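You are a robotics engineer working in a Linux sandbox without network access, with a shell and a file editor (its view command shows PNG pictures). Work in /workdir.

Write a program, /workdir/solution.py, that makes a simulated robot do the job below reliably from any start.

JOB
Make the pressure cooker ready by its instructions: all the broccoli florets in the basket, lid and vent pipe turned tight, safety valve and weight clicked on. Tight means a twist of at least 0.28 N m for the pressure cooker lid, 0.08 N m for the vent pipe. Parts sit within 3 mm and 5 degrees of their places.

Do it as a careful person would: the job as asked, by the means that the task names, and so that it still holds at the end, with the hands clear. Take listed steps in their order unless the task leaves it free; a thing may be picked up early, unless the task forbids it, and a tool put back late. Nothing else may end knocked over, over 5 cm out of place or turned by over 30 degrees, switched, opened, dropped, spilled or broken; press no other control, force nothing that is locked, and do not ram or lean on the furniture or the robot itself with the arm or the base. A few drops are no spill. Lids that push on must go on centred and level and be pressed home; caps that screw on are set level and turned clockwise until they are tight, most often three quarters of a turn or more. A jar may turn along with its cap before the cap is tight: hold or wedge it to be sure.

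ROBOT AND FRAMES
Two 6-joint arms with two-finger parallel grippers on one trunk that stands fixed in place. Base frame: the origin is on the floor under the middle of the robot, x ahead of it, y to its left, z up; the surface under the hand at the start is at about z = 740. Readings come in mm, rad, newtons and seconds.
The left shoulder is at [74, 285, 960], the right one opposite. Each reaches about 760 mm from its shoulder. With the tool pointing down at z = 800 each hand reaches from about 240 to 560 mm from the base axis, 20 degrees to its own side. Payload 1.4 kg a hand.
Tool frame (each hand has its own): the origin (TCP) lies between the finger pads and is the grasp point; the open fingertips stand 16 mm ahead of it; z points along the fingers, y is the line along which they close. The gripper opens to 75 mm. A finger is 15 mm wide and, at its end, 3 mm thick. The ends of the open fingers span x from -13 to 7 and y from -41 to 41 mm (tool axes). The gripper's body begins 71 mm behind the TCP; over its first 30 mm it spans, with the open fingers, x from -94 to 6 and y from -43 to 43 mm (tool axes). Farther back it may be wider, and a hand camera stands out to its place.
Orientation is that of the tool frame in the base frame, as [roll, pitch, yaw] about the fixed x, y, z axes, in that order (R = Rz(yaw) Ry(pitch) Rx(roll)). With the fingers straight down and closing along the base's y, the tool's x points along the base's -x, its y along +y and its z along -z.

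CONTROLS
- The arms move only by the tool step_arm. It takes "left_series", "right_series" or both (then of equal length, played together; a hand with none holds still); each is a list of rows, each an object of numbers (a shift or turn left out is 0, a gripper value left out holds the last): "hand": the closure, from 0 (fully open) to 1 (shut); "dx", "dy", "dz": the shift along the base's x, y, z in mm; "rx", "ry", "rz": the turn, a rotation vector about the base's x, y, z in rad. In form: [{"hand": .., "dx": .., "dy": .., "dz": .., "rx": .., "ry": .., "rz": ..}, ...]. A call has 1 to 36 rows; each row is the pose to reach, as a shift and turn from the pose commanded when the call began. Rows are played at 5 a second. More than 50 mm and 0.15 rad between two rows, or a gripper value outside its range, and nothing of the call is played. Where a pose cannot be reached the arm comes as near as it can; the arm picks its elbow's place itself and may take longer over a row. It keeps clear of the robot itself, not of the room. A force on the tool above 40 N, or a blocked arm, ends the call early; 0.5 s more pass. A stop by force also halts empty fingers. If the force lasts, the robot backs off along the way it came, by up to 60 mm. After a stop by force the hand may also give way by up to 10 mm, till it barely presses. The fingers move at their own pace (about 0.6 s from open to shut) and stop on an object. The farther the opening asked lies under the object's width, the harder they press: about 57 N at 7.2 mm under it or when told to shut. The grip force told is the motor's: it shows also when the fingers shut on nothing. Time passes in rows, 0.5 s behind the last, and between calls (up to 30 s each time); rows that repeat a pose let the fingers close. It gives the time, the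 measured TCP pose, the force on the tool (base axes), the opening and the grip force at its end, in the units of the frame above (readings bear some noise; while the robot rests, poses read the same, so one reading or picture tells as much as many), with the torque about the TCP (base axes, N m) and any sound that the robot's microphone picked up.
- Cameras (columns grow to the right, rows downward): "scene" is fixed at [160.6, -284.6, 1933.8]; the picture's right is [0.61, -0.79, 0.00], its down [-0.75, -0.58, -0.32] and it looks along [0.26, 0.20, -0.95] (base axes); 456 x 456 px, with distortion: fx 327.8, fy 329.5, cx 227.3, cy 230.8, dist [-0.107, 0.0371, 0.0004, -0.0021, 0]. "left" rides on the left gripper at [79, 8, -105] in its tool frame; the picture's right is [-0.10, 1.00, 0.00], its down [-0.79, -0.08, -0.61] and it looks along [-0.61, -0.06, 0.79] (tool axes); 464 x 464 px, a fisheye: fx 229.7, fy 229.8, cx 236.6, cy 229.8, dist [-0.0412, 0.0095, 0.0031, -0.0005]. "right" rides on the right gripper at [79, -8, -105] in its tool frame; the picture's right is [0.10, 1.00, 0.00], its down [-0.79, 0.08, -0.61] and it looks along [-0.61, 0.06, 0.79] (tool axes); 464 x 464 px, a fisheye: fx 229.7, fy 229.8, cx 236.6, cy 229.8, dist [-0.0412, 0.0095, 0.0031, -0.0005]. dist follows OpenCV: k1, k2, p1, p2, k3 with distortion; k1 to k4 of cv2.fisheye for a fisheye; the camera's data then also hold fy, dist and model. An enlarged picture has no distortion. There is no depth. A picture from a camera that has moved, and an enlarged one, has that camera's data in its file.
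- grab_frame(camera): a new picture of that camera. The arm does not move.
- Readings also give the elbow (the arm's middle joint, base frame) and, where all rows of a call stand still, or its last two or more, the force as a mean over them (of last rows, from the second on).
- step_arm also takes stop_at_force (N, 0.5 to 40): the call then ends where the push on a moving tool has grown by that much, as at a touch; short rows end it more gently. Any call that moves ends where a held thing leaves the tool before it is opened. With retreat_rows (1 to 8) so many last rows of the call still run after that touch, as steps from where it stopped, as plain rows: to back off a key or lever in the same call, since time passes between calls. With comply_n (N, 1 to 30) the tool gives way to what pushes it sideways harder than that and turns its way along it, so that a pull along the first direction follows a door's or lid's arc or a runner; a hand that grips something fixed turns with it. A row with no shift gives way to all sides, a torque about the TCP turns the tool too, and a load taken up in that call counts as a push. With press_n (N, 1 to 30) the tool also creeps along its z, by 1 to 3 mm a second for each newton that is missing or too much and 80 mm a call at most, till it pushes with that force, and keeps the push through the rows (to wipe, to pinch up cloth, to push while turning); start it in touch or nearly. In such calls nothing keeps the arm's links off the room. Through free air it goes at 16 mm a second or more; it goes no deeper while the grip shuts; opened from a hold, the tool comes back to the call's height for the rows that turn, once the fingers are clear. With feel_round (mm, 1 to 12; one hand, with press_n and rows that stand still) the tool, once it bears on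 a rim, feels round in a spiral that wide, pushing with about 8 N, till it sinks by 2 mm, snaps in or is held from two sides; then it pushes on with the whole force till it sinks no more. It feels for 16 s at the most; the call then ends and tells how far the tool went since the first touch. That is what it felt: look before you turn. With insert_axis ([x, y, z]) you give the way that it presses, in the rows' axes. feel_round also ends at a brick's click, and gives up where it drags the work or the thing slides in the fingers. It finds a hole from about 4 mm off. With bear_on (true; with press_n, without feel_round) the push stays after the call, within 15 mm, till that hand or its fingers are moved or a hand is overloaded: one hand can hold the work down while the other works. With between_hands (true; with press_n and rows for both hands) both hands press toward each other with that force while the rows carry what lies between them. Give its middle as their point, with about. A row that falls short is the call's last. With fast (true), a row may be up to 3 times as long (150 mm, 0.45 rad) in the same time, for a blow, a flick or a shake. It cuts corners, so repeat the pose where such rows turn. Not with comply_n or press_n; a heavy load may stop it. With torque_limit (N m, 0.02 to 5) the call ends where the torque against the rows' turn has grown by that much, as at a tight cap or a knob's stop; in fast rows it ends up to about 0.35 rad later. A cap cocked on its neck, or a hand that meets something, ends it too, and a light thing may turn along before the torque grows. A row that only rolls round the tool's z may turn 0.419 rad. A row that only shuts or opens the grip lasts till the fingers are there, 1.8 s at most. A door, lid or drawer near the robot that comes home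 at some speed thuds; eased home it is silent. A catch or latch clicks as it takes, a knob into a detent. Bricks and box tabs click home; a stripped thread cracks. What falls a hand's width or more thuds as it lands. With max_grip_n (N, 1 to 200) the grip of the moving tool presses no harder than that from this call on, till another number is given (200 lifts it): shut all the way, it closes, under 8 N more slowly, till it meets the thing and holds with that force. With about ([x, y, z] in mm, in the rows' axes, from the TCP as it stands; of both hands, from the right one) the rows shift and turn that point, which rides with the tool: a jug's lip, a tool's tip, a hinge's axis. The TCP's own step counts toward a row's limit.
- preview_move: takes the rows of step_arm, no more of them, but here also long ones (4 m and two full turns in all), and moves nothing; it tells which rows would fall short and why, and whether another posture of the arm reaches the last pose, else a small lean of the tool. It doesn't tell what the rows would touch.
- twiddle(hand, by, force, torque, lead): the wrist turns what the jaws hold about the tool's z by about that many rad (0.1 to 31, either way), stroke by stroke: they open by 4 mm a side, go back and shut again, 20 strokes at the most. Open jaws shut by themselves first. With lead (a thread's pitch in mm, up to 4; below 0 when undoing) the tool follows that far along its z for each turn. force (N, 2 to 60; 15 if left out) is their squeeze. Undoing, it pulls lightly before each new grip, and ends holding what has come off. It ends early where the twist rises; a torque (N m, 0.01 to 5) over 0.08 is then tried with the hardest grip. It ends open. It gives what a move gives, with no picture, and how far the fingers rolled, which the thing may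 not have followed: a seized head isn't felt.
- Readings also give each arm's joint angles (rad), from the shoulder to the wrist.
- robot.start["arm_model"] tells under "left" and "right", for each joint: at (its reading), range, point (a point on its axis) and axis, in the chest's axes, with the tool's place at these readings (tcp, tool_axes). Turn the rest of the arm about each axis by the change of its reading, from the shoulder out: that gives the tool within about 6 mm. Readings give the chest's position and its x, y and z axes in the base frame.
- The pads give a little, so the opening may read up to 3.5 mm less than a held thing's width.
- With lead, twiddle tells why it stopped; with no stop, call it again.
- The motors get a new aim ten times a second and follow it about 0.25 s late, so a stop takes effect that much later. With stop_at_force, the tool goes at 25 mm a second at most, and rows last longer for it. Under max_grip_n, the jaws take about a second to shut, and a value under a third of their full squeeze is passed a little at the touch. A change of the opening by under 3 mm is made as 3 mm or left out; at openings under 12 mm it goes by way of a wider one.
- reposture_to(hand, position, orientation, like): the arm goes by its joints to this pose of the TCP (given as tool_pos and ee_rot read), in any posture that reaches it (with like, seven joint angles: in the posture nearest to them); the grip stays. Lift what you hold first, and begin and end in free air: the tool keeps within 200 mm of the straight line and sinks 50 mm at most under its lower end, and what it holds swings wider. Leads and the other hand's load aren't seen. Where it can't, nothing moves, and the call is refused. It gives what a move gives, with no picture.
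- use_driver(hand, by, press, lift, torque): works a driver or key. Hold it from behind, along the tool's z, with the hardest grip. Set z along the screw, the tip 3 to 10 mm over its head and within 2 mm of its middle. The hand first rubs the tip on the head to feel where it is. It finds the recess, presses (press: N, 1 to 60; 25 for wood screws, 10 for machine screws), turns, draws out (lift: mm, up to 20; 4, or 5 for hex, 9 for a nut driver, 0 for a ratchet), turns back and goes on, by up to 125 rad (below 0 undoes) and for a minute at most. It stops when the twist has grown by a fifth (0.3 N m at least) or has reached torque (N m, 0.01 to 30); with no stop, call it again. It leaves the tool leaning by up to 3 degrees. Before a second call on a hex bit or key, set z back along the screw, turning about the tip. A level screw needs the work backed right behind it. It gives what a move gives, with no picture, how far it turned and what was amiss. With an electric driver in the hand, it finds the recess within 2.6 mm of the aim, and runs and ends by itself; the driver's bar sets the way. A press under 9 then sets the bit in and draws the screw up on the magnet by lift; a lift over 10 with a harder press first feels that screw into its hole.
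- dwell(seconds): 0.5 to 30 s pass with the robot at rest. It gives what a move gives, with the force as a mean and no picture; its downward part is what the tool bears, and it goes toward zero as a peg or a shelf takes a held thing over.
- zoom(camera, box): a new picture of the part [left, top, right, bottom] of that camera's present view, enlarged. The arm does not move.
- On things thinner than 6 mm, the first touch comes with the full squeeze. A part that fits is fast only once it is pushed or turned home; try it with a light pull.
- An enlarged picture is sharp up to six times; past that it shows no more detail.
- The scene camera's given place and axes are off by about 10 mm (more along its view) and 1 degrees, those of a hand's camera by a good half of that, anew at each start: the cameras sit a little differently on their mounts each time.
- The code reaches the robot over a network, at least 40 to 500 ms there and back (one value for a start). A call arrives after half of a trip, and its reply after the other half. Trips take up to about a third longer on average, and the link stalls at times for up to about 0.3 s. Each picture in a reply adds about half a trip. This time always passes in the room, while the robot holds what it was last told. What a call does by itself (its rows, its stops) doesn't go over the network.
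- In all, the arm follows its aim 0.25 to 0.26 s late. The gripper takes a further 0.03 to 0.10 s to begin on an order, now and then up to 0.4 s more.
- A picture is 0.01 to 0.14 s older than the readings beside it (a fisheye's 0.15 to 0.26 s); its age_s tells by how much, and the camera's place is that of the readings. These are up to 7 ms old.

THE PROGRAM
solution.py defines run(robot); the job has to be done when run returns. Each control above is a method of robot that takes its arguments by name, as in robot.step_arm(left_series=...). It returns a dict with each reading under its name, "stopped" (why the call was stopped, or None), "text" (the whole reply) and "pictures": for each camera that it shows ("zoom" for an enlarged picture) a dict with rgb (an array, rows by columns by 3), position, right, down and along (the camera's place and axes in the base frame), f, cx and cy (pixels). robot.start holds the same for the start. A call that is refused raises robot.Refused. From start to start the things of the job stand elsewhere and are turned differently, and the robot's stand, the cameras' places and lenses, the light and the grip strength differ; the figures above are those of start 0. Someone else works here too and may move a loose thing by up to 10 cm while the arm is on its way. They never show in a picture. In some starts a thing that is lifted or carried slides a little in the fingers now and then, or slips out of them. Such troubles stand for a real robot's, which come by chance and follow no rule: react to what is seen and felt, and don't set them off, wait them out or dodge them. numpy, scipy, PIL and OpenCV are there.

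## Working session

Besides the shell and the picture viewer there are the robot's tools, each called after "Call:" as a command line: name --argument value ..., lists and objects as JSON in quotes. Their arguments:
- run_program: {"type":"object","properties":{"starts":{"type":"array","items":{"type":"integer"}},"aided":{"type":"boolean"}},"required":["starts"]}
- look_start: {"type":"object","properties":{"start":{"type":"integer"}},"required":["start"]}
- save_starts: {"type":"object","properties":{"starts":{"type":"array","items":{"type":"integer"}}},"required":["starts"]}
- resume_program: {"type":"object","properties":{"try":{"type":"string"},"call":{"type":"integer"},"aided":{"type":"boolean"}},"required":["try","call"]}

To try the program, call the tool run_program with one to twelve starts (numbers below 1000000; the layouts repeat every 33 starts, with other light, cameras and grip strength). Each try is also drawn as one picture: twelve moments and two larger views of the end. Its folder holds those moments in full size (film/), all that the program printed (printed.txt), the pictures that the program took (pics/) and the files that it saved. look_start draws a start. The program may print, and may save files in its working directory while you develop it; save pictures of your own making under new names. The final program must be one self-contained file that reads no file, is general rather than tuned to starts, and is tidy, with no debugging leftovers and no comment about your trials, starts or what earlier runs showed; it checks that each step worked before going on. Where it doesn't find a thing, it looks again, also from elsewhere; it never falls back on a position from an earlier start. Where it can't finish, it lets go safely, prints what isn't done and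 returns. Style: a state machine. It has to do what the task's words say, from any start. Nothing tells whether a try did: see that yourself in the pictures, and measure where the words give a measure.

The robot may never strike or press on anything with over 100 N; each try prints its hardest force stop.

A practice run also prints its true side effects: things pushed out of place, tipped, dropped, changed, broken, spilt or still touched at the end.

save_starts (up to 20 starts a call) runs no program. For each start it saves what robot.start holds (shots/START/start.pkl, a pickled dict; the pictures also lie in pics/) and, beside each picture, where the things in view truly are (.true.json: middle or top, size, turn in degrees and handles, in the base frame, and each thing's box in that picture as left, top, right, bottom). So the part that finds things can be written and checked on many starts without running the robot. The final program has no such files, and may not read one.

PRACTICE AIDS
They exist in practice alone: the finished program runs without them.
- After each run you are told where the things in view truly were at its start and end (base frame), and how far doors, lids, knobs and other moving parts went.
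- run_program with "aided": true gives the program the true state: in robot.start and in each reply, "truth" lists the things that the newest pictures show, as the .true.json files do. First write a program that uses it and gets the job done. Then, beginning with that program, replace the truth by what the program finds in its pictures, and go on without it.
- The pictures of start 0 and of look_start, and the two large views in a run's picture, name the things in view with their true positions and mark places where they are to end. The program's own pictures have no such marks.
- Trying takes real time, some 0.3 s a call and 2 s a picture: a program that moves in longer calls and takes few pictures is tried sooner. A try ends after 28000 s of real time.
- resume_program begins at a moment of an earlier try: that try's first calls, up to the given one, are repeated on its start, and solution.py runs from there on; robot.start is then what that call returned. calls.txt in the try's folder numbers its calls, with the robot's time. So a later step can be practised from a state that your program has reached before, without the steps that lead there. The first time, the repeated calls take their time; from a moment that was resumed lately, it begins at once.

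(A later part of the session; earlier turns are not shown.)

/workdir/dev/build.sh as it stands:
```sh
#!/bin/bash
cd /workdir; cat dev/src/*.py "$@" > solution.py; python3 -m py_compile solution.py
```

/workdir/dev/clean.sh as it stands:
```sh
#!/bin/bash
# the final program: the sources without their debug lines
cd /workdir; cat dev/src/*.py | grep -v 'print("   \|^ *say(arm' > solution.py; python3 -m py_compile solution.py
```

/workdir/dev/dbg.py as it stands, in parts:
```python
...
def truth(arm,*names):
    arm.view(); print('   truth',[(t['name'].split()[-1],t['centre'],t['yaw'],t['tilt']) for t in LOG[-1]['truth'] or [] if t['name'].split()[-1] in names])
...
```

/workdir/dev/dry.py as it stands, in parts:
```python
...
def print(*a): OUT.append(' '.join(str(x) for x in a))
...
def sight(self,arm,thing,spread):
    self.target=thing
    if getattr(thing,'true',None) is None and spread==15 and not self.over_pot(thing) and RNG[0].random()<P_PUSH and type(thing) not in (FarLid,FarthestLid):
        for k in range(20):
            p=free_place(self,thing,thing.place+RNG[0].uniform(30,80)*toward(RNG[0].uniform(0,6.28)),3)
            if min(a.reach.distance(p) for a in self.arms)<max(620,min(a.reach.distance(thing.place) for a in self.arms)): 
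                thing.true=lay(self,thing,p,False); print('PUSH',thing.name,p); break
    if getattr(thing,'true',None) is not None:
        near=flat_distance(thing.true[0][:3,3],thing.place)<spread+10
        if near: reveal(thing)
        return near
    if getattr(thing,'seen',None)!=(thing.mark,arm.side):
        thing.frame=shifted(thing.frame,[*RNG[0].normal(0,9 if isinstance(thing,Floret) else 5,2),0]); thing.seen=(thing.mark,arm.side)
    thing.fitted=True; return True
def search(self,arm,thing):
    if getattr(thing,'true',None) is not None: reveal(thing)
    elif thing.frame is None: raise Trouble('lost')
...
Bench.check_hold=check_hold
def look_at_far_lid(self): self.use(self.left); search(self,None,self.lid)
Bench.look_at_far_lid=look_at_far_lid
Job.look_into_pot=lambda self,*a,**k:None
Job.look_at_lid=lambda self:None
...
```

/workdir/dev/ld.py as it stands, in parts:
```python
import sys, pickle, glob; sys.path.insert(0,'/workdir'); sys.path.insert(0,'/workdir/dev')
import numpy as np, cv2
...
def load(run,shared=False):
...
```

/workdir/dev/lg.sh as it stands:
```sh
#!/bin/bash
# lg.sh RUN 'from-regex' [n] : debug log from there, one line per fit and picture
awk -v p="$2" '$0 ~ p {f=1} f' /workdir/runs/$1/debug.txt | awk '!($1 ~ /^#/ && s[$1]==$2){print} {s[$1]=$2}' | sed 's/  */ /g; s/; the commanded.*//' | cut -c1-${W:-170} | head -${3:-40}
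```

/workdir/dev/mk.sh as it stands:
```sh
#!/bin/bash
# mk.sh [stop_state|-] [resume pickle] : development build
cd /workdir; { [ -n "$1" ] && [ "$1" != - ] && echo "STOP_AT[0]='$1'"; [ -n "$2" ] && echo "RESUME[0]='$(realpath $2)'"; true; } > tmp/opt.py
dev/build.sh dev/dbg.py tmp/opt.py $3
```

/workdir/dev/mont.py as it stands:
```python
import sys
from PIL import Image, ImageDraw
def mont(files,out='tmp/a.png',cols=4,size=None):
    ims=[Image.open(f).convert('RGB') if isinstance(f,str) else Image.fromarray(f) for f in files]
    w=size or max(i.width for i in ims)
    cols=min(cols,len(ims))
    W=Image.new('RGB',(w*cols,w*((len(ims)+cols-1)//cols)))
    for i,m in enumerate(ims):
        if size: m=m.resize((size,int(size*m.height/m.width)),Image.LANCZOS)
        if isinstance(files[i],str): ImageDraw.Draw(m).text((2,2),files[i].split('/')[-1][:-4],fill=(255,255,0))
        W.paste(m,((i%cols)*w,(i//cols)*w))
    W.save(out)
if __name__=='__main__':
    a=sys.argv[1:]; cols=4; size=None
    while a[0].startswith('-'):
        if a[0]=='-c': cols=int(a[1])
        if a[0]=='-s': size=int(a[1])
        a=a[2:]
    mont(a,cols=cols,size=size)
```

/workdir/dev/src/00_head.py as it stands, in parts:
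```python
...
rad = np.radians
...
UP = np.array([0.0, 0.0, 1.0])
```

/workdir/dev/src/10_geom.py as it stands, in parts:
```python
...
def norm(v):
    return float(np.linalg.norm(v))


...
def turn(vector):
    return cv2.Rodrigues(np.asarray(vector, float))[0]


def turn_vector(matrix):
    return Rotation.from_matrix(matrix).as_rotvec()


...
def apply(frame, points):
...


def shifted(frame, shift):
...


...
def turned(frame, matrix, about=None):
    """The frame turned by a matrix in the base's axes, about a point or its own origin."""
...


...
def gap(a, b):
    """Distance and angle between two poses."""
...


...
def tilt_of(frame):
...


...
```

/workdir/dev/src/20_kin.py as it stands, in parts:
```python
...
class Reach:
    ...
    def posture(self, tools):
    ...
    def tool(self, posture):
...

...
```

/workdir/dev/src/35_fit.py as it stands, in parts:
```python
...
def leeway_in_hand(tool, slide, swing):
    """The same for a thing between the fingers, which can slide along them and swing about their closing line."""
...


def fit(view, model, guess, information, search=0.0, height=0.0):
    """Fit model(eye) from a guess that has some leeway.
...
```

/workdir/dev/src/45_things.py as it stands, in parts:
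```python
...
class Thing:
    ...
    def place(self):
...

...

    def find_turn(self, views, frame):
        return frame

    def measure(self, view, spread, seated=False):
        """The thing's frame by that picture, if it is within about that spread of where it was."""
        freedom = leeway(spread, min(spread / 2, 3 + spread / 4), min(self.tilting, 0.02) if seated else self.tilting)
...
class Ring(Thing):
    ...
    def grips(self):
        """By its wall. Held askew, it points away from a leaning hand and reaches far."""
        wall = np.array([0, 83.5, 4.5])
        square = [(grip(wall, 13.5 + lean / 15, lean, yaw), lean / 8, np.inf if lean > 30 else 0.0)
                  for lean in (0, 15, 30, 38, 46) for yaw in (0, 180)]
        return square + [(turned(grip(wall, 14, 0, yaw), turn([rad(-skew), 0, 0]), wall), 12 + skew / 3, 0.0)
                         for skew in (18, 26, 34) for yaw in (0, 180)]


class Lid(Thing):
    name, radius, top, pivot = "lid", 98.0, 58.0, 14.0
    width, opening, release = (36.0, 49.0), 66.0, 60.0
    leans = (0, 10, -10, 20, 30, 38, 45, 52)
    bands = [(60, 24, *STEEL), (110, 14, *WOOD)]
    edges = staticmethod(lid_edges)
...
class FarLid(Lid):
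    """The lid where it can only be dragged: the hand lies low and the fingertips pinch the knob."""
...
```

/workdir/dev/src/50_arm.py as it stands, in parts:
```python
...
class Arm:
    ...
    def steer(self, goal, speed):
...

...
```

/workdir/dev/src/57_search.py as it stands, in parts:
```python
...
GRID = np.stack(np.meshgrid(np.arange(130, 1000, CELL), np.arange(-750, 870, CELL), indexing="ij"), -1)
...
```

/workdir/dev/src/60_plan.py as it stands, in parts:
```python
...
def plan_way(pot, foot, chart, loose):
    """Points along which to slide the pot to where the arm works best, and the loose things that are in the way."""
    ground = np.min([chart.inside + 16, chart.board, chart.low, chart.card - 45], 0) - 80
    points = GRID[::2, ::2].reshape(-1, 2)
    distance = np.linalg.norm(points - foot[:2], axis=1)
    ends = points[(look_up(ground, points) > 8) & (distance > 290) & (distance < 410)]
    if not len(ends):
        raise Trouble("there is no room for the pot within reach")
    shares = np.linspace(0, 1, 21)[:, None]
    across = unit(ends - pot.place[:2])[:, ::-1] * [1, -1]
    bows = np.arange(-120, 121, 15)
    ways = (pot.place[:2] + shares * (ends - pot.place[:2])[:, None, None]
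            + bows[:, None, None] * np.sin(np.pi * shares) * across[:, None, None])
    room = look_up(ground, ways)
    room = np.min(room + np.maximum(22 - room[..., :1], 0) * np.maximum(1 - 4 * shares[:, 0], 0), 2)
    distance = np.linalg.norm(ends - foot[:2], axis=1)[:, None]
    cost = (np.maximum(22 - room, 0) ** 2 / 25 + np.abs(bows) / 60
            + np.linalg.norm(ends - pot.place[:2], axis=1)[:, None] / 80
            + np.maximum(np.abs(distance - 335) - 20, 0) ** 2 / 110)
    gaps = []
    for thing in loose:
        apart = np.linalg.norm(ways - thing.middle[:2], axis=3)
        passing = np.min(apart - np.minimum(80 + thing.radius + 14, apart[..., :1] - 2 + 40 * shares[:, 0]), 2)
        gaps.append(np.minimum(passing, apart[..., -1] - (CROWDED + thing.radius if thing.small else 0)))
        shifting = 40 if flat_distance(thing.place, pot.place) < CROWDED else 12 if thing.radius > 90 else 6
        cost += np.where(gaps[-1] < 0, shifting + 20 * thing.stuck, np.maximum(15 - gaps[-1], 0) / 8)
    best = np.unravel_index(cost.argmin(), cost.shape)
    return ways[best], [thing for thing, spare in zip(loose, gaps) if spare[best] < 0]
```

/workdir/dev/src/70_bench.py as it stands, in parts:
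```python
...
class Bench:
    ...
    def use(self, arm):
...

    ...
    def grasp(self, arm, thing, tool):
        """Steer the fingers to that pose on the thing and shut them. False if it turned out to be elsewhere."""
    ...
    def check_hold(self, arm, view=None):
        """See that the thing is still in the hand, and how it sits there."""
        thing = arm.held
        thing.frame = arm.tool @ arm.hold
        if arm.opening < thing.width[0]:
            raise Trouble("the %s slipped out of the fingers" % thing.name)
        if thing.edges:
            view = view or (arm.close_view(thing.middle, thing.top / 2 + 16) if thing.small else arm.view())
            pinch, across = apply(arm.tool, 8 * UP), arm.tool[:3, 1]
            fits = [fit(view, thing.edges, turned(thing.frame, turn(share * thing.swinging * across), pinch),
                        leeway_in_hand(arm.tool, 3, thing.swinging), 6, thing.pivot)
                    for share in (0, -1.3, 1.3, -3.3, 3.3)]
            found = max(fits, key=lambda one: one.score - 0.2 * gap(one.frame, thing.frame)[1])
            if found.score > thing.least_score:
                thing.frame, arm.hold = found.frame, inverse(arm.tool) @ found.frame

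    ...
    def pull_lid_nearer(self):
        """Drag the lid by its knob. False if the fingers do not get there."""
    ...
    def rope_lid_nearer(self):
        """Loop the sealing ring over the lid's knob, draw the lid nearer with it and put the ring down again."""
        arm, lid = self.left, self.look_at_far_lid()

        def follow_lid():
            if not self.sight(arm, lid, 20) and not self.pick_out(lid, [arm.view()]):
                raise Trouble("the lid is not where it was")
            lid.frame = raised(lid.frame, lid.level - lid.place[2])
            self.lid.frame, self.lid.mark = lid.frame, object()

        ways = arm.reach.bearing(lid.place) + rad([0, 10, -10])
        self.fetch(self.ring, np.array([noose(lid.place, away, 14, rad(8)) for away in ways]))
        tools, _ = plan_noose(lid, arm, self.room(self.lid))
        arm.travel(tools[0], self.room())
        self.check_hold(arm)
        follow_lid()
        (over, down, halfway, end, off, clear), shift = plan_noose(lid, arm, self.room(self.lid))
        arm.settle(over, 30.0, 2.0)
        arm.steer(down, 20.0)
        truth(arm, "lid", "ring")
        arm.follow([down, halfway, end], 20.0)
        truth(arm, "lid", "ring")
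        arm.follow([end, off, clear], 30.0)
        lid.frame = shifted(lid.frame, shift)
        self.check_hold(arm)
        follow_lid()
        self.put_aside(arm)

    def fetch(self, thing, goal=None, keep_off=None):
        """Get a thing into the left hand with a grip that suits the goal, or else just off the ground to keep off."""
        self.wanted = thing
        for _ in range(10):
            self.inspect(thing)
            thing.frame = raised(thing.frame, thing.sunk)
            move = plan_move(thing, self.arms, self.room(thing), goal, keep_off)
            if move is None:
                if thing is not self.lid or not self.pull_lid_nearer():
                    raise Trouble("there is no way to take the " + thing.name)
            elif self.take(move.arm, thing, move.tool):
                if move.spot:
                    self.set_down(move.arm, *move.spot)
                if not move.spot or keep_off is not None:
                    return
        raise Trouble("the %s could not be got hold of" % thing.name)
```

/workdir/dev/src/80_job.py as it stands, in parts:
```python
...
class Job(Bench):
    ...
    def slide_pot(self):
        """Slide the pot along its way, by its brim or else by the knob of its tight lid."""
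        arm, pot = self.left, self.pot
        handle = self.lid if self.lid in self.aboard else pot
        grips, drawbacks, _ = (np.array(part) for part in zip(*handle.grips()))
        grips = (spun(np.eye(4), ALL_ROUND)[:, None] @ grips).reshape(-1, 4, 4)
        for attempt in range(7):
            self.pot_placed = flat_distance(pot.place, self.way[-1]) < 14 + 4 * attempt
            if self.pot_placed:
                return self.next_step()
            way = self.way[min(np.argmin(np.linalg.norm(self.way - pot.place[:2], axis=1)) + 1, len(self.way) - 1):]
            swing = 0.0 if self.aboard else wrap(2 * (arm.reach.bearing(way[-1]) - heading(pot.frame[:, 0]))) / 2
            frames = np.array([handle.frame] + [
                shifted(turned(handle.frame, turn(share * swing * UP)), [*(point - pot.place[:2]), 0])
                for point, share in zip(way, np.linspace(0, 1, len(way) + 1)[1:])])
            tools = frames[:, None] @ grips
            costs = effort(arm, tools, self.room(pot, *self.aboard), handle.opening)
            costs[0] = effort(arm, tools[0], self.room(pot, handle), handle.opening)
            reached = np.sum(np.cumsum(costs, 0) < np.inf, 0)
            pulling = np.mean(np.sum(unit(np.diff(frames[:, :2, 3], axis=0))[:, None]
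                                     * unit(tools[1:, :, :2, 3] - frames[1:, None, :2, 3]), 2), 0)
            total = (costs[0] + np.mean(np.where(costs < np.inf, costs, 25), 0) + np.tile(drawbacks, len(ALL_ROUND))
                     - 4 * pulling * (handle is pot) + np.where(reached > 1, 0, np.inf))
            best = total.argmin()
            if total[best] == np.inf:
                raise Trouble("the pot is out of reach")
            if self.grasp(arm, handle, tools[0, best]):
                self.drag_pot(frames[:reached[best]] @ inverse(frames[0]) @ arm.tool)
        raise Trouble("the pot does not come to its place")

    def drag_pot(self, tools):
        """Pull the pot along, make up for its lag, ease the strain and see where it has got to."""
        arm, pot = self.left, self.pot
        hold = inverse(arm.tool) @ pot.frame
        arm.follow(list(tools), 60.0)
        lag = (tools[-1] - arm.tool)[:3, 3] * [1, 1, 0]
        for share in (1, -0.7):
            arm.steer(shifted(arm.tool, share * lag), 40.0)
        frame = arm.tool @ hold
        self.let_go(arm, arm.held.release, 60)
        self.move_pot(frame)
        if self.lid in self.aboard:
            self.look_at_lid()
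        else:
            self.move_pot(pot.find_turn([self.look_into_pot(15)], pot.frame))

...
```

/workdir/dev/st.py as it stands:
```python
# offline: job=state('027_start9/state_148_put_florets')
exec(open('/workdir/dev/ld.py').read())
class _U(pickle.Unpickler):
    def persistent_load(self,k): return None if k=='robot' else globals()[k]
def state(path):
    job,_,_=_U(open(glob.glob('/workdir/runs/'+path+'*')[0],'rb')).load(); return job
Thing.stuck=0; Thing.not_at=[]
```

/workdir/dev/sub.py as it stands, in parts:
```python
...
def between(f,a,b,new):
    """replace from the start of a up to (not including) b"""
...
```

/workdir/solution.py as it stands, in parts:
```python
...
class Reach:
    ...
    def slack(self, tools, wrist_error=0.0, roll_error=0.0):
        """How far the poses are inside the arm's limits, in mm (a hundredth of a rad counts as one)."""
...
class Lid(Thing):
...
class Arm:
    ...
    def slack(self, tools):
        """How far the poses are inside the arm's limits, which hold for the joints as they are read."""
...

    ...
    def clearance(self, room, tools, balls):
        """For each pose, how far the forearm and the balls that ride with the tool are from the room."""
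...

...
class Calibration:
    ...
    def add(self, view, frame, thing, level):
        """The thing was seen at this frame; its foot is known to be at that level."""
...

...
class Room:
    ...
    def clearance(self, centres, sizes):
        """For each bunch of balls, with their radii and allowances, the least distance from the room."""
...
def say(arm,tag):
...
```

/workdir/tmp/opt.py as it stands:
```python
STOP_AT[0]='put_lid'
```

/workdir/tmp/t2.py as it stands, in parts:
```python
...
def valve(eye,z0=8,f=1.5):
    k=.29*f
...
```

```bash
cd /workdir && cat > tmp/ed.py <<'E'
import sys; sys.path.insert(0,'/workdir/dev'); from sub import *
sub('45_things','''    def find_turn(self, views, frame):
        return frame

    def measure(self, view, spread, seated=False):
        """The thing's frame by''','''    def slips(self, tool):
        """The frames into which the thing may have swung between the fingers."""
        return [turned(self.frame, turn(share * self.swinging * tool[:3, 1]), apply(tool, 8 * UP))
                for share in (0, -1.3, 1.3, -3.3, 3.3)]

    def find_turn(self, views, frame):
        return frame

    def measure(self, view, spread, seated=False):
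        """The thing's frame by''')
sub('45_things','''                         for skew in (18, 26, 34) for yaw in (0, 180)]
''','''                         for skew in (18, 26, 34) for yaw in (0, 180)]

    def slips(self, tool):
        """Held askew, it may also have come more or less square to the pads."""
        skew = np.arcsin(self.frame[:3, 2] @ tool[:3, 1])
        return super().slips(tool) + [turned(self.frame, turn(-np.sign(skew) * angle * tool[:3, 0]), apply(tool, 14 * UP))
                                      for angle in np.arange(rad(3), abs(skew) + rad(2), rad(3))]
''')
sub('70_bench','''            pinch, across = apply(arm.tool, 8 * UP), arm.tool[:3, 1]
            fits = [fit(view, thing.edges, turned(thing.frame, turn(share * thing.swinging * across), pinch),
                        leeway_in_hand(arm.tool, 3, thing.swinging), 6, thing.pivot)
                    for share in (0, -1.3, 1.3, -3.3, 3.3)]
''','''            fits = [fit(view, thing.edges, frame, leeway_in_hand(arm.tool, 3, thing.swinging), 6, thing.pivot)
                    for frame in thing.slips(arm.tool)]
''')
sub('70_bench','''        truth(arm, "lid", "ring")
''','',2)
sub('60_plan','chart.board, chart.low, chart.card - 45], 0) - 80','chart.board, chart.low - 7, chart.card - 45], 0) - 80')
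E
python3 tmp/ed.py; cat dev/ld.py | head -30; cat > tmp/c3.py <<'E'
exec(open('/workdir/dev/ld.py').read())
for r,idx in (('051_start110',(70,71,75,78,84,88,90)),('051_start176',(69,70,74,76)),('051_start209',(73,77,79))):
    L=load(r)
    for i in idx:
        e=L[i]; v=e['v']; f=[f for f in e['fits'] if f['name']=='ring'][0]
        ring=Ring(); ring.frame=f['guess']; tool=v.tool
        fits=[fit(v,ring.edges,fr,leeway_in_hand(tool,3,ring.swinging),6,ring.pivot) for fr in ring.slips(tool)]
        b=max(fits,key=lambda one:one.score-0.2*gap(one.frame,ring.frame)[1])
        t=[t for t in e['truth'] if 'ring' in t['name']][0]
        print(r,i,np.round([x.score for x in fits],2).tolist(),'tilt %.0f true %d'%(np.degrees(tilt_of(b.frame)),t['tilt']),(apply(b.frame,[0,0,4.5])-t['centre']).round())
E
python3 tmp/c3.py
```

```text
import sys, pickle, glob; sys.path.insert(0,'/workdir'); sys.path.insert(0,'/workdir/dev')
import numpy as np, cv2
np.set_printoptions(precision=2, suppress=True, linewidth=200)
for f in sorted(glob.glob('/workdir/dev/src/*.py')): exec(compile(open(f).read(),f,'exec'))
from mont import mont
class FakeArm(Arm):
    reading=None; opening=None
    def __init__(self,side,mount,errors=None):
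        self.side=side; self.reach=Reach([60,300 if side=='left' else -300,960]); self.mount=mount; self.errors=np.zeros(14) if errors is None else errors
def load(run,shared=False):
    L=pickle.load(open('/workdir/runs/%s/log.pkl'%run,'rb')); arms={}
    for e in L:
        if 'pic' not in e: continue
        e['pic']['rgb']=cv2.imdecode(e['pic']['rgb'],1); e['run']=run
        a=arms.setdefault(e['side'],FakeArm(e['side'],e['mount'])) if shared else FakeArm(e['side'],e['mount'],e.get('errors'))
        a.reading=e['tool']; a.opening=e['opening']; e['arm']=a
        e['v']=View(e['pic'],a)
    return L
def truths(L):
    T={}
    for e in L:
        for t in e['truth'] or []: T[(t['name'].split()[-1] if 'board' not in t['name'] else t['name'].split()[1],tuple(t['centre']))]=t
    return T
def dots(im,v,X,col=(0,255,0),S=1):
    for u in v.project(X):
        if np.all(np.abs(u)<5000):
            u=np.round((u+.5)*S-.5).astype(int)
            if 0<=u[0]<im.shape[1] and 0<=u[1]<im.shape[0]: im[u[1],u[0]]=col
def bright(rgb,S=1):
    im=cv2.resize(rgb,None,fx=S,fy=S,interpolation=cv2.INTER_CUBIC) if S!=1 else rgb
051_start110 70 [0.14, 0.2, 0.11, 0.2, 0.1, 0.19, 0.21, 0.23, 0.26, 0.81, 0.81] tilt 18 true 18 [ 4. -1.  0.]
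051_start110 71 [0.18, 0.17, 0.08, 0.14, 0.08, 0.22, 0.22, 0.22, 0.26, 0.74, 0.75] tilt 28 true 27 [ 8. -4.  6.]
051_start110 75 [0.2, 0.21, 0.12, 0.16, 0.1, 0.25, 0.26, 0.27, 0.3, 0.82, 0.82] tilt 14 true 14 [13. -4. -1.]
051_start110 78 [0.22, 0.22, 0.24, 0.18, 0.1, 0.27, 0.28, 0.33, 0.33, 0.75, 0.76] tilt 18 true 18 [14. -1. -1.]
051_start110 84 [0.76, 0.76, 0.76, 0.76, 0.76, 0.76, 0.75, 0.25, 0.22, 0.24, 0.23] tilt 10 true 10 [ 4. -2.  8.]
051_start110 88 [0.23, 0.21, 0.23, 0.19, 0.21, 0.22, 0.25, 0.75, 0.76, 0.77] tilt 11 true 11 [12. -3. -1.]
051_start110 90 [0.25, 0.23, 0.26, 0.19, 0.21, 0.29, 0.31, 0.79, 0.8, 0.8] tilt 15 true 15 [15. -2.  1.]
051_start176 69 [0.76, 0.76, 0.76, 0.76, 0.16, 0.76, 0.75, 0.21, 0.18, 0.15, 0.14] tilt 1 true 1 [ 3. -2. -0.]
051_start176 70 [0.78, 0.78, 0.78, 0.78, 0.77, 0.78, 0.77, 0.22, 0.2, 0.19, 0.19] tilt 10 true 9 [ 9. -5.  8.]
051_start176 74 [0.24, 0.22, 0.24, 0.17, 0.21, 0.77, 0.77, 0.77, 0.77, 0.22] tilt 3 true 3 [13. -6. -1.]
051_start176 76 [0.24, 0.26, 0.27, 0.24, 0.25, 0.67, 0.68, 0.69, 0.68, 0.3] tilt 9 true 9 [11.  1. -0.]
051_start209 73 [0.78, 0.79, 0.78, 0.78, 0.78, 0.78, 0.78, 0.21, 0.2, 0.19, 0.19] tilt 10 true 9 [ 7. -6.  8.]
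051_start209 77 [0.24, 0.24, 0.25, 0.21, 0.22, 0.25, 0.8, 0.8, 0.8, 0.8, 0.2] tilt 4 true 4 [14. -7. -1.]
051_start209 79 [0.23, 0.25, 0.24, 0.22, 0.2, 0.24, 0.69, 0.7, 0.71, 0.68, 0.3] tilt 11 true 11 [11.  0.  0.]
```

```bash
cd /workdir && python3 - <<'E'
s=open('dev/dry.py').read()
s=s.replace("type(thing) not in (FarLid,FarthestLid)","type(thing) is not FarLid")
s=s.replace("""def look_at_far_lid(self): self.use(self.left); search(self,None,self.lid)
""","""def look_at_far_lid(self):
    self.use(self.left); search(self,None,self.lid); far=FarLid(); far.frame=self.lid.frame; return far
""")
open('dev/dry.py','w').write(s)
E
time python3 dev/dry.py - 1
```

```text
10 0 Done. {'the left arm finds no clear way.': 2}
19 0 Done. {'there is no way to take the lid.': 1}
22 of 22 mean moves 197.27272727272728 layouts [1, 2, 3, 4, 5, 9, 10, 11, 12, 13, 14, 15, 16, 17, 18, 19, 20, 21, 22, 25, 28, 30]
real	5m8.646s
user	9m54.046s
sys	0m8.489s
```

```bash
cd /workdir && grep -h "way \[" tmp/dry/{1,2,3,4,5,9,10,11,12,13,14,15,16,17,18,19,20,21,22,25,28,30}_0.txt | cut -c1-120; echo; cut -c1-150 tmp/dry/10_0.txt | head -40; echo; cut -c1-150 tmp/dry/19_0.txt | head -50
```

```text
   way [424. 240.] 368.813245423751 ['trivet', 'floret']
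   way [424. 390.] 374.88827669053614 ['trivet', 'floret']
   way [412. 390.] 363.49257213868896 ['trivet']
   way [424. 294.] 364.14943361208185 ['trivet', 'safety valve']
   way [418. 294.] 357.8503038981524 ['lid', 'trivet']
   way [370. 264.] 311.8846581670859 ['trivet', 'floret']
   way [412. 228.] 359.2881851661699 ['trivet', 'floret']
   way [418. 300.] 357.9000139703825 ['lid', 'trivet']
   way [424. 282.] 364.5348405845455 ['trivet', 'floret']
   way [424. 282.] 364.5348405845455 ['floret']
   way [412. 264.] 353.93560148705023 ['trivet', 'safety valve']
   way [412. 204.] 364.85613603172413 ['trivet']
   way [406. 240.] 351.3779304395767 ['trivet']
   way [418. 396.] 370.62219307537424 ['trivet', 'safety valve']
   way [412. 366.] 358.13405311419353 ['trivet']
   way [412. 360.] 357.1106831221939 ['trivet']
   way [412. 348.] 355.3432425134887 ['trivet']
   way [382. 504.] 381.21335233698204 ['lid', 'trivet']
   way [388. 198.] 343.6190041310289 ['trivet', 'safety valve', 'floret']
   way [406. 216.] 356.0269793147705 ['trivet', 'floret']
   way [406. 216.] 356.0269793147705 ['floret']
   way [418. 342.] 360.3676178570988 ['lid', 'trivet']
   way [370. 246.] 314.55241216687557 ['trivet', 'safety valve']
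   way [412. 264.] 353.83612025908263 ['trivet']
   way [418. 222.] 366.3774146969215 ['lid', 'trivet', 'floret']
   way [454. 252.] 396.81382284391253 ['trivet', 'safety valve']

   way [418. 300.] 357.9000139703825 ['lid', 'trivet']
   plan lid [542.1  343.94 740.  ] left 8.1 lean 0 [337. 618. 740.]
   plan trivet [325.65 313.22 740.  ] left 13.9 lean 4 [508. 519. 740.]
   plan trivet [508. 519. 740.] left 1.7 lean 10 None
   seated trivet [0. 0. 5.] 0.0
   plan basket [ 300.72 -120.59  740.  ] left 0.8 lean 0 None
   seated basket [ 0.  0. 30.] 0.0
   plan floret [272.59  36.32 748.  ] left 3.9 lean 0 None
   plan floret [265.15  56.16 748.  ] left 15.6 lean 12 None
   greens 1200
   plan floret [271.33 193.29 748.  ] left 14.7 lean 0 [400.  78. 740.]
   plan floret [400.  78. 740.] left 0.3 lean 0 None
   greens 2400
   plan floret [277.77  78.91 748.  ] left 2.9 lean 0 None
SLIP floret [276.09  68.88 748.  ]
Trouble: the left arm was stopped: slip.
   plan floret [276.09  68.88 748.  ] left 8.9 lean 0 None
   greens 3600
   seated basket [ 0.  0. 30.] 0.0
   plan ring [ 517.73 -216.36  755.  ] right 18.6 lean 0 [454.  24. 740.]
   plan ring [454.  24. 740.] left 6.8 lean 0 None
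   seated ring [  0.   0. 110.] 0.0
   plan lid [337. 618. 740.] left 0.0 lean 0 None
   lid down at 106.00001241631662 [0.6 0.1 0. ] None
   plan vent pipe [ 336.93 -228.42  740.  ] right 7.8 lean 0 [355. -48. 740.]
   plan vent pipe [355. -48. 740.] left 0.8 lean 0 None
   plan safety valve [227.02 446.81 740.  ] left 2.0 lean 0 None
SLIP safety valve [288.99 398.2  749.  ]
Trouble: the left arm was stopped: slip.
   plan safety valve [288.99 398.2  749.  ] left 27.5 lean 0 [380.07 616.07 749.  ]
   plan safety valve [380.07 616.07 749.  ] left 16.5 lean 48 [274.  87. 748.]
   route merit -21.80723159542286 [29. 25.] [282.92  90.25 796.17]
Trouble: the left arm finds no clear way.
   plan safety valve [380.07 616.07 749.  ] left 16.5 lean 48 [274.  42. 748.]
   route merit -23.867762652026045 [29. 25.] [282.92  45.25 796.17]
Trouble: the left arm finds no clear way.
   plan safety valve [380.07 616.07 749.  ] left 16.9 lean 48 [274.  42. 748.]
   plan safety valve [274.  42. 748.] left 0.0 lean 0 None
   plan weight [ 333.68 -319.08  740.  ] right 13.2 lean 0 [265. -75. 740.]
   plan weight [265. -75. 740.] left 3.2 lean 0 None

   way [382. 504.] 381.21335233698204 ['lid', 'trivet']
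   plan lid [640.37 348.92 740.  ] None
   pull 4.775160458322466 105.36871094350477 39.28931456588186 [-24.52  17.29  -0.  ] [49.89  3.9   3.28] [-3.98  2.3  53.86]
   plan lid [622.99 364.7  740.  ] None
   pull 4.228811612643356 121.36217726943454 28.191530622312108 [-42.92   2.59  -0.  ] [49.96  2.3   1.93] [-3.98  2.3  53.86]
   plan lid [584.87 373.96 740.  ] None
   pull 3.6604408081064026 106.39791264916012 28.827816949335464 [-42.06   8.93  -0.  ] [49.99  0.94  0.79] [-3.98  2.3  53.86]
   plan lid [539.16 364.29 740.  ] None
   pull inf 83.03459245203663 28.191615584330073 [-25.34  16.06  -0.  ] [49.99  1.34  1.12] [-3.98  2.3  53.86]
Trouble: there is no way to take the lid.
   way [388. 198.] 343.6190041310289 ['trivet', 'safety valve', 'floret']
   plan trivet [537.57  82.8  740.  ] left 12.1 lean 10 [400. 510. 740.]
   plan safety valve [406.74 188.9  740.  ] left 7.1 lean 0 [355. 393. 740.]
   plan floret [377.08  89.13 748.  ] left 12.9 lean 25 [544. 537. 740.]
   plan trivet [400. 510. 740.] left 1.5 lean 10 None
   seated trivet [0. 0. 5.] 0.0
   plan basket [ 407.9  -259.61  740.  ] left 9.3 lean 45 None
   seated basket [ 0.  0. 30.] 0.0
   plan floret [437.84 -51.1  748.  ] left 3.9 lean 12 None
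   greens 1200
   plan floret [390.38 -15.55 748.  ] left 3.3 lean 0 None
   greens 2400
   plan floret [544. 537. 740.] left 13.9 lean 25 [373. 528. 740.]
   plan floret [373. 528. 740.] left 3.2 lean 0 None
   greens 3600
   seated basket [ 0.  0. 30.] 0.0
   plan ring [ 651.53 -391.78  755.  ] right 22.5 lean 0 [400. -66. 748.]
   plan ring [400. -66. 748.] left 4.0 lean 0 None
   seated ring [  0.   0. 110.] 0.0
   plan lid [539.16 364.29 740.  ] left 0.7 lean 0 None
   lid down at 106.00001601203928 [1.5 0.2 0.7] None
   plan vent pipe [ 417.3  -427.53  740.  ] right 7.4 lean 0 [382. -12. 748.]
   plan vent pipe [382. -12. 748.] left 0.4 lean 0 None
   plan safety valve [355. 393. 740.] left 0.4 lean 0 None
   plan weight [ 373.03 -418.83  740.  ] right 11.9 lean 0 [382. -12. 748.]
   plan weight [382. -12. 748.] left 1.9 lean 0 None
Done.
```

```bash
cd /workdir && cat > tmp/c4.py <<'E'
exec(open('/workdir/dev/st.py').read())
seen={}
for f in sorted(glob.glob('/workdir/runs/0*_start*/state_03[0-9]_draw_lid*')):
    run=f.split('/')[3]
    if run<'037': continue
    lay=int(run.split('start')[1])%33
    try: L=pickle.load(open('/workdir/runs/%s/log.pkl'%run,'rb'))
    except Exception: continue
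    H=[t for x in L[:22] for t in x['truth'] or [] if 'holder' in t['name']]
    if not H or lay in seen: continue
    seen[lay]=1
    job=state(run+'/state_03[0-9]_draw_lid'); h=H[0]
    V=[t for x in L[:22] for t in x['truth'] or [] if t['name']=='safety valve'][0]
    off=job.valve.place[:2]-V['centre'][:2] if job.valve.frame is not None else np.zeros(2)
    cells=GRID[(job.chart.low<0)&(np.linalg.norm(GRID-h['centre'][:2],axis=2)<60)]
    print(run,lay,h['centre'],h['yaw'],'cells',len(cells)*9,'off',(cells.mean(0)-h['centre'][:2]).round() if len(cells) else None,'ext',np.ptp(cells,axis=0)+3 if len(cells) else None,'valve off',off.round())
E
python3 tmp/c4.py
```

```text
037_start38 5 [360.0, 410.0, 744.0] -90.0 cells 1908 off [-4.  6.] ext [48. 48.] valve off [-9.  0.]
037_start4 4 [360.0, 410.0, 744.0] -90.0 cells 1890 off [11.  3.] ext [48. 48.] valve off [ 3. -3.]
037_start44 11 [460.0, 410.0, 744.0] -90.0 cells 1530 off [13.  0.] ext [45. 42.] valve off [ 6. -8.]
037_start76 10 [310.0, 460.0, 744.0] -90.0 cells 1620 off [3. 6.] ext [45. 45.] valve off [ 0. -1.]
038_start12 12 [310.0, 410.0, 744.0] -90.0 cells 1800 off [12.  2.] ext [45. 51.] valve off [ 4. -5.]
038_start13 13 [460.0, 310.0, 744.0] -90.0 cells 1899 off [-7.  7.] ext [48. 48.] valve off [-17.   2.]
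038_start14 14 [310.0, 360.0, 744.0] -90.0 cells 1629 off [11.  1.] ext [48. 45.] valve off [ 8. -7.]
038_start15 15 [460.0, 510.0, 744.0] -90.0 cells 1710 off [5. 1.] ext [48. 45.] valve off [-3. -6.]
038_start16 16 [310.0, 510.0, 744.0] -90.0 cells 1278 off [9. 5.] ext [45. 36.] valve off [ 4. -4.]
038_start17 17 [310.0, 510.0, 744.0] -90.0 cells 1872 off [-1.  6.] ext [48. 51.] valve off [-6. -2.]
039_start18 18 [310.0, 460.0, 744.0] -90.0 cells 1737 off [ 0. 10.] ext [45. 48.] valve off [-3. -2.]
039_start19 19 [410.0, 310.0, 744.0] -90.0 cells 1782 off [4. 2.] ext [48. 45.] valve off [-0. -4.]
039_start20 20 [360.0, 360.0, 744.0] -90.0 cells 1818 off [-4.  7.] ext [48. 48.] valve off [-10.   2.]
043_start21 21 [360.0, 460.0, 744.0] -90.0 cells 1881 off [-4.  5.] ext [48. 48.] valve off [-9. -3.]
043_start22 22 [410.0, 360.0, 744.0] -90.0 cells 1854 off [-5.  5.] ext [48. 48.] valve off [-11.   0.]
044_start42 9 [410.0, 360.0, 744.0] -90.0 cells 1908 off [5. 3.] ext [51. 51.] valve off [-1. -2.]
046_start25 25 [310.0, 410.0, 744.0] -90.0 cells 1656 off [-6.  4.] ext [45. 45.] valve off [-11.  -1.]
046_start28 28 [460.0, 360.0, 744.0] -90.0 cells 1926 off [-4.  2.] ext [48. 48.] valve off [-10.  -3.]
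046_start30 30 [510.0, 360.0, 744.0] -90.0 cells 1962 off [-3.  5.] ext [48. 48.] valve off [-13.  -1.]
047_start35 2 [410.0, 510.0, 744.0] -90.0 cells 1809 off [2. 5.] ext [48. 48.] valve off [-5. -2.]
047_start36 3 [360.0, 510.0, 744.0] -90.0 cells 1845 off [9. 4.] ext [48. 48.] valve off [ 2. -4.]
```

```bash
cd /workdir && cat > tmp/ed.py <<'E'
import sys; sys.path.insert(0,'/workdir/dev'); from sub import *
sub('60_plan','chart.low - 7,','chart.low - 3,')
sub('70_bench','if thing is not self.lid or not self.pull_lid_nearer():','if thing is not self.lid or goal is None or not self.pull_lid_nearer():')
sub('80_job','''        lag = (tools[-1] - arm.tool)[:3, 3] * [1, 1, 0]
        for share in (1, -0.7):
            arm.steer(shifted(arm.tool, share * lag), 40.0)
''','''        lag = (tools[-1] - arm.tool)[:3, 3] * [1, 1, 0]
        print("   lag", lag, np.degrees(turn_vector(tools[-1][:3, :3] @ arm.tool[:3, :3].T)), ((tools[-1] - arm.tool) @ hold)[:3, 3], (tools[-1] @ hold)[:3, 3], hold[:3, 3], arm.force, np.degrees(arm.reach.posture(tools[[0, -1]])[3:]).T)
        for share in (1, -0.7):
            arm.steer(shifted(arm.tool, share * lag), 40.0)
            print("   lag", ((tools[-1] - arm.tool) @ hold)[:3, 3], arm.force)
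''')
E
python3 tmp/ed.py; dev/mk.sh put_trivet runs/051_start176/state_053_slide_pot.pkl; sed -n 50,54p runs/051_start176/calls.txt
```

```text
50 87.4 s step_arm
51 89.0 s step_arm
52 90.4 s step_arm
53 92.2 s step_arm
54 97.0 s step_arm
```

Call:
resume_program --try "051_start176" --call 53 --aided true

```text
start 176: the program ran to its end; ended at 148 s after 32 calls; force stops 0; side effects: none; picture: runs/052_start176/film.png
truly, at the start (base frame, mm): pressure cooker pot middle [620.0, 60.0, 797.0], turned -90.0 degrees; steamer trivet middle [554.0, 275.0, 752.0], turned -93.0 degrees; steamer basket middle [474.0, -146.0, 777.0], turned -90.0 degrees; broccoli floret middle [430.0, 135.0, 768.0], turned -90.0 degrees; broccoli floret middle [430.0, 60.0, 769.0], turned -90.0 degrees; broccoli floret middle [430.0, -15.0, 768.0], turned -90.0 degrees; sealing ring middle [653.0, -333.0, 759.0], turned -84.0 degrees; pressure cooker lid middle [790.0, 476.0, 769.0], turned 52.0 degrees; safety valve middle [513.0, 461.0, 750.0], turned 28.0 degrees; vent pipe middle [445.0, -260.0, 748.0], turned 116.0 degrees; pressure weight middle [456.0, -341.0, 756.0], turned -167.0 degrees; valve holder middle [460.0, 410.0, 744.0], turned -90.0 degrees
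truly, at the end (base frame, mm): pressure cooker pot middle [422.0, 301.0, 797.0], turned -3.0 degrees; steamer trivet middle [449.0, 573.0, 752.0], turned -20.0 degrees; steamer basket middle [474.0, -146.0, 777.0], turned -90.0 degrees; broccoli floret middle [430.0, 135.0, 768.0], turned -90.0 degrees; broccoli floret middle [430.0, 60.0, 769.0], turned -90.0 degrees; broccoli floret middle [430.0, -15.0, 768.0], turned -90.0 degrees; sealing ring middle [653.0, -333.0, 759.0], turned -84.0 degrees; pressure cooker lid middle [790.0, 476.0, 769.0], turned 52.0 degrees; safety valve middle [513.0, 461.0, 750.0], turned 28.0 degrees; vent pipe middle [445.0, -260.0, 748.0], turned 116.0 degrees; pressure weight middle [456.0, -341.0, 756.0], turned -167.0 degrees; valve holder middle [454.0, 420.0, 744.0], turned -112.0 degrees; cream prep board middle [435.0, 60.0, 744.0], turned -90.0 degrees
```

```bash
cd /workdir && W=260 dev/lg.sh 052_start176 '== slide_pot' 30
```

```text
== slide_pot call 53 cpu 0
 #0 pot s0.56 v0.93 at [627.7 57.4 738.9] tilt [0.2 0.1] d [14. -1.8 -1.1] true [620.0, 60.0, 797.0] y-90 t0 err [ 7.9 -2.4 -1.1]
 #1 pot s0.56 v0.89 at [627.1 57.2 739. ] tilt [ 0.7 -0.2] d [-0.9 0.6 0.1] true [620.0, 60.0, 797.0] y-90 t0 err [ 7.8 -3.1 -1. ]
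 shut 15.8 force 55.1 moved [-0.7 0.1 0.1] F [-0.4 1.5 9.1]
 lag [-15. -1.6 0. ] [-0.8 3.6 -0.7] [-21.9 -4.2 -2.2] [427.6 313.2 739.4] [ 51.6 -85.4 98.9] [3.9 0. 2.8] [[27.4 10.3 17.5]
 [-3.3 28.9 95.3]]
 lag [-10.6 -4.1 -3. ] [5.2 0.2 5.4]
 lag [-10.7 -4.9 -1.1] [ 1.9 -0.5 1.2]
 #2 pot s0.69 v1.00 at [439.8 314.6 741.3] tilt [-0.1 -0. ] d [ 6.3 -2.9 0.9] true [431.0, 318.0, 797.0] y0 t0 err [ 8.7 -3.4 1.3]
 #2 handle s0.58 v1.00 at [438.8 314.9 740.9] tilt [-0.1 -0. ] d [-0.9 0.3 -0.3] 
 #3 pot s0.64 v0.90 at [438.7 314.8 738.9] tilt [-0. -0.] d [-0.9 0.2 -2.4] true [431.0, 318.0, 797.0] y0 t0 err [ 7.7 -3.2 -1.1]
 #4 pot s0.62 v0.85 at [439.2 316.4 738.9] tilt [0. 0.] d [ 0.5 1.6 -0.2] true [431.0, 318.0, 797.0] y0 t0 err [ 8.3 -1.6 -1.1]
 shut 15.5 force 55.2 moved [-0.6 0.5 -0.3] F [-0.4 0.1 2.1]
 lag [-7.6 -6.1 0. ] [-1.4 1.6 1.6] [-12.8 -7.4 -2.9] [423.5 301.8 739.2] [ -3.3 84.2 111.4] [4.3 2.3 1.1] [[ -0.3 0.3 -18.1]
 [ -0.4 0.3 -14.5]]
 lag [-8.3 0.3 -3. ] [4.1 2.5 1.1]
 lag [-7.5 -1.6 -2.1] [-1.1 0.8 -0.1]
 #5 pot s0.69 v1.00 at [430. 298.3 740.2] tilt [-0. -0.1] d [ 1.9 -3.3 -1.1] true [422.0, 301.0, 797.0] y-3 t0 err [ 8. -2.7 0.2]
 #5 handle s0.59 v1.00 at [429.3 298.2 739.6] tilt [-0. -0.1] d [-0.7 -0.1 -0.5] 
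== put_trivet call 85 cpu 3
```

```bash
cd /workdir && cat > tmp/ed.py <<'E'
import sys; sys.path.insert(0,'/workdir/dev'); from sub import *
between('80_job','        print("   lag", lag,','        frame = arm.tool @ hold\n','''        for share in (1, -0.7):
            arm.steer(shifted(arm.tool, share * lag), 40.0)
''')
sub('80_job','''            if self.grasp(arm, handle, tools[0, best]):
''','''            if self.grasp(arm, handle, tools[0, best]):
                frames[:, :2, 3] += np.linspace(1, 0, len(frames))[:, None] * (handle.place[:2] - frames[0, :2, 3])
''')
E
python3 tmp/ed.py; sed -n '/def drag_pot/,/def stow/p' dev/src/80_job.py; dev/mk.sh put_trivet runs/051_start176/state_053_slide_pot.pkl
```

```text
    def drag_pot(self, tools):
        """Pull the pot along, make up for its lag, ease the strain and see where it has got to."""
        arm, pot = self.left, self.pot
        hold = inverse(arm.tool) @ pot.frame
        arm.follow(list(tools), 60.0)
        lag = (tools[-1] - arm.tool)[:3, 3] * [1, 1, 0]
        for share in (1, -0.7):
            arm.steer(shifted(arm.tool, share * lag), 40.0)
        frame = arm.tool @ hold
        self.let_go(arm, arm.held.release, 60)
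        self.move_pot(frame)
        if self.lid in self.aboard:
            self.look_at_lid()
        else:
            self.move_pot(pot.find_turn([self.look_into_pot(15)], pot.frame))

    def stow(self, thing):
```

Call:
resume_program --try "051_start176" --call 53 --aided true

```text
start 176: the program ran to its end; ended at 123 s after 17 calls; force stops 0; side effects: none; picture: runs/053_start176/film.png
truly, at the start (base frame, mm): pressure cooker pot middle [620.0, 60.0, 797.0], turned -90.0 degrees; steamer trivet middle [554.0, 275.0, 752.0], turned -93.0 degrees; steamer basket middle [474.0, -146.0, 777.0], turned -90.0 degrees; broccoli floret middle [430.0, 135.0, 768.0], turned -90.0 degrees; broccoli floret middle [430.0, 60.0, 769.0], turned -90.0 degrees; broccoli floret middle [430.0, -15.0, 768.0], turned -90.0 degrees; sealing ring middle [653.0, -333.0, 759.0], turned -84.0 degrees; pressure cooker lid middle [790.0, 476.0, 769.0], turned 52.0 degrees; safety valve middle [513.0, 461.0, 750.0], turned 28.0 degrees; vent pipe middle [445.0, -260.0, 748.0], turned 116.0 degrees; pressure weight middle [456.0, -341.0, 756.0], turned -167.0 degrees; valve holder middle [460.0, 410.0, 744.0], turned -90.0 degrees
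truly, at the end (base frame, mm): pressure cooker pot middle [425.0, 304.0, 797.0], turned 0.0 degrees; steamer trivet middle [449.0, 573.0, 752.0], turned -20.0 degrees; steamer basket middle [474.0, -146.0, 777.0], turned -90.0 degrees; broccoli floret middle [430.0, 135.0, 768.0], turned -90.0 degrees; broccoli floret middle [430.0, 60.0, 769.0], turned -90.0 degrees; broccoli floret middle [430.0, -15.0, 768.0], turned -90.0 degrees; sealing ring middle [653.0, -333.0, 759.0], turned -84.0 degrees; pressure cooker lid middle [790.0, 476.0, 769.0], turned 52.0 degrees; safety valve middle [513.0, 461.0, 750.0], turned 28.0 degrees; vent pipe middle [445.0, -260.0, 748.0], turned 116.0 degrees; pressure weight middle [456.0, -341.0, 756.0], turned -167.0 degrees; cream prep board middle [435.0, 60.0, 744.0], turned -90.0 degrees
```

```bash
cd /workdir; dev/clean.sh; awk 'length>120{print FILENAME": "FNR": "length}' solution.py; python3 - <<'E'
import ast,re,collections
s=open('/workdir/solution.py').read(); t=ast.parse(s)
words=collections.Counter(re.findall(r'[A-Za-z_]\w*',s))
names=set()
for n in ast.walk(t):
    if isinstance(n,(ast.FunctionDef,ast.ClassDef)): names.add(n.name)
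    if isinstance(n,ast.Name) and isinstance(n.ctx,ast.Store): names.add(n.id)
    if isinstance(n,ast.Attribute) and isinstance(n.ctx,ast.Store): names.add(n.attr)
print([n for n in names if words[n]<2])
print([l for l in s.split('\n') if 'print(' in l or 'truth' in l or 'say(' in l])
E
python3 -m pyflakes solution.py 2>&1 | head; sed -n 1,25p solution.py; sed -n '/^def plan_noose/,/^def plan_way/p' solution.py | tail -12
```

```text
solution.py: 903: 122
[]
['        print("Not done: " + ", ".join(STEPS[step] for step in self.undone) if self.undone else "Done.")', '            print("Trouble: %s." % trouble)']
python3.13: No module named pyflakes
"""Make the pressure cooker ready by its instruction card.

A state machine (class Job, at the end) surveys the table, slides the pot to where the left arm works best and puts
in trivet, basket and florets, then sealing ring, lid, vent pipe, safety valve and weight. Each state checks its
result; a Trouble leads to the state "recover", and too many of them to "finish", which lets go and reports.

The arms' readings are some degrees off, so every fine move is steered by the hand camera: models of the parts are
fitted to its pictures and the hand moves relative to what it sees.
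Lengths are in mm, angles in rad, poses are 4 x 4 matrices in the base frame.
"""
import collections
import contextlib
import copy
import functools
import itertools
import re

import cv2
import numpy as np
from scipy import ndimage
from scipy.spatial.transform import Rotation

rad = np.radians
TABLE = 740.0
UP = np.array([0.0, 0.0, 1.0])
    if choices:
        costs, tools, shifts = (np.array(part) for part in zip(*choices))
        slack, clearance = arm.slack(tools).min(1), arm.clearance(room, tools, balls).min(1)
        costs += np.where((slack < 2) | (clearance < 1), np.inf,
                          np.maximum(25 - slack, 0) / 3 + np.maximum(12 - clearance, 0) / 2)
        best = costs.argmin()
        if costs.min() < np.inf:
            return tools[costs.argmin()], shifts[costs.argmin()]
    raise Trouble("the lid is out of reach, even with the ring")


def plan_way(pot, foot, chart, loose):
```

```bash
cd /workdir && cat > tmp/ed.py <<'E'
import sys; sys.path.insert(0,'/workdir/dev'); from sub import *
between('60_plan','        best = costs.argmin()\n        print("   noose"','        if costs.min() < np.inf:\n            return tools[costs','''        print("   noose", costs.min(), slack[costs.argmin()], clearance[costs.argmin()], tools[costs.argmin()][:, :3, 3].round().tolist())
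''')
between('45_things','        skew = np.arcsin(self.frame','\n\nclass Lid(','''        skew, wall = np.arcsin(self.frame[:3, 2] @ tool[:3, 1]), apply(tool, 14 * UP)
        angles = -np.sign(skew) * np.arange(rad(3), abs(skew) + rad(2), rad(3))
        return super().slips(tool) + [turned(self.frame, turn(angle * tool[:3, 0]), wall) for angle in angles]
''')
E
python3 tmp/ed.py; dev/clean.sh; awk 'length>120{print FILENAME": "FNR": "length}' solution.py; for m in collections contextlib copy functools itertools re; do grep -c "$m\." solution.py; done; python3 tmp/c3.py | cut -c1-200 | tail -4; cp solution.py keep/clean_v3.py; rm -rf keep/src_v3; cp -r dev/src keep/src_v3
```

```text
2
1
1
2
1
10
051_start176 76 [0.24, 0.26, 0.27, 0.24, 0.25, 0.67, 0.68, 0.69, 0.68, 0.3] tilt 9 true 9 [11.  1. -0.]
051_start209 73 [0.78, 0.79, 0.78, 0.78, 0.78, 0.78, 0.78, 0.21, 0.2, 0.19, 0.19] tilt 10 true 9 [ 7. -6.  8.]
051_start209 77 [0.24, 0.24, 0.25, 0.21, 0.22, 0.25, 0.8, 0.8, 0.8, 0.8, 0.2] tilt 4 true 4 [14. -7. -1.]
051_start209 79 [0.23, 0.25, 0.24, 0.22, 0.2, 0.24, 0.69, 0.7, 0.71, 0.68, 0.3] tilt 11 true 11 [11.  0.  0.]
```

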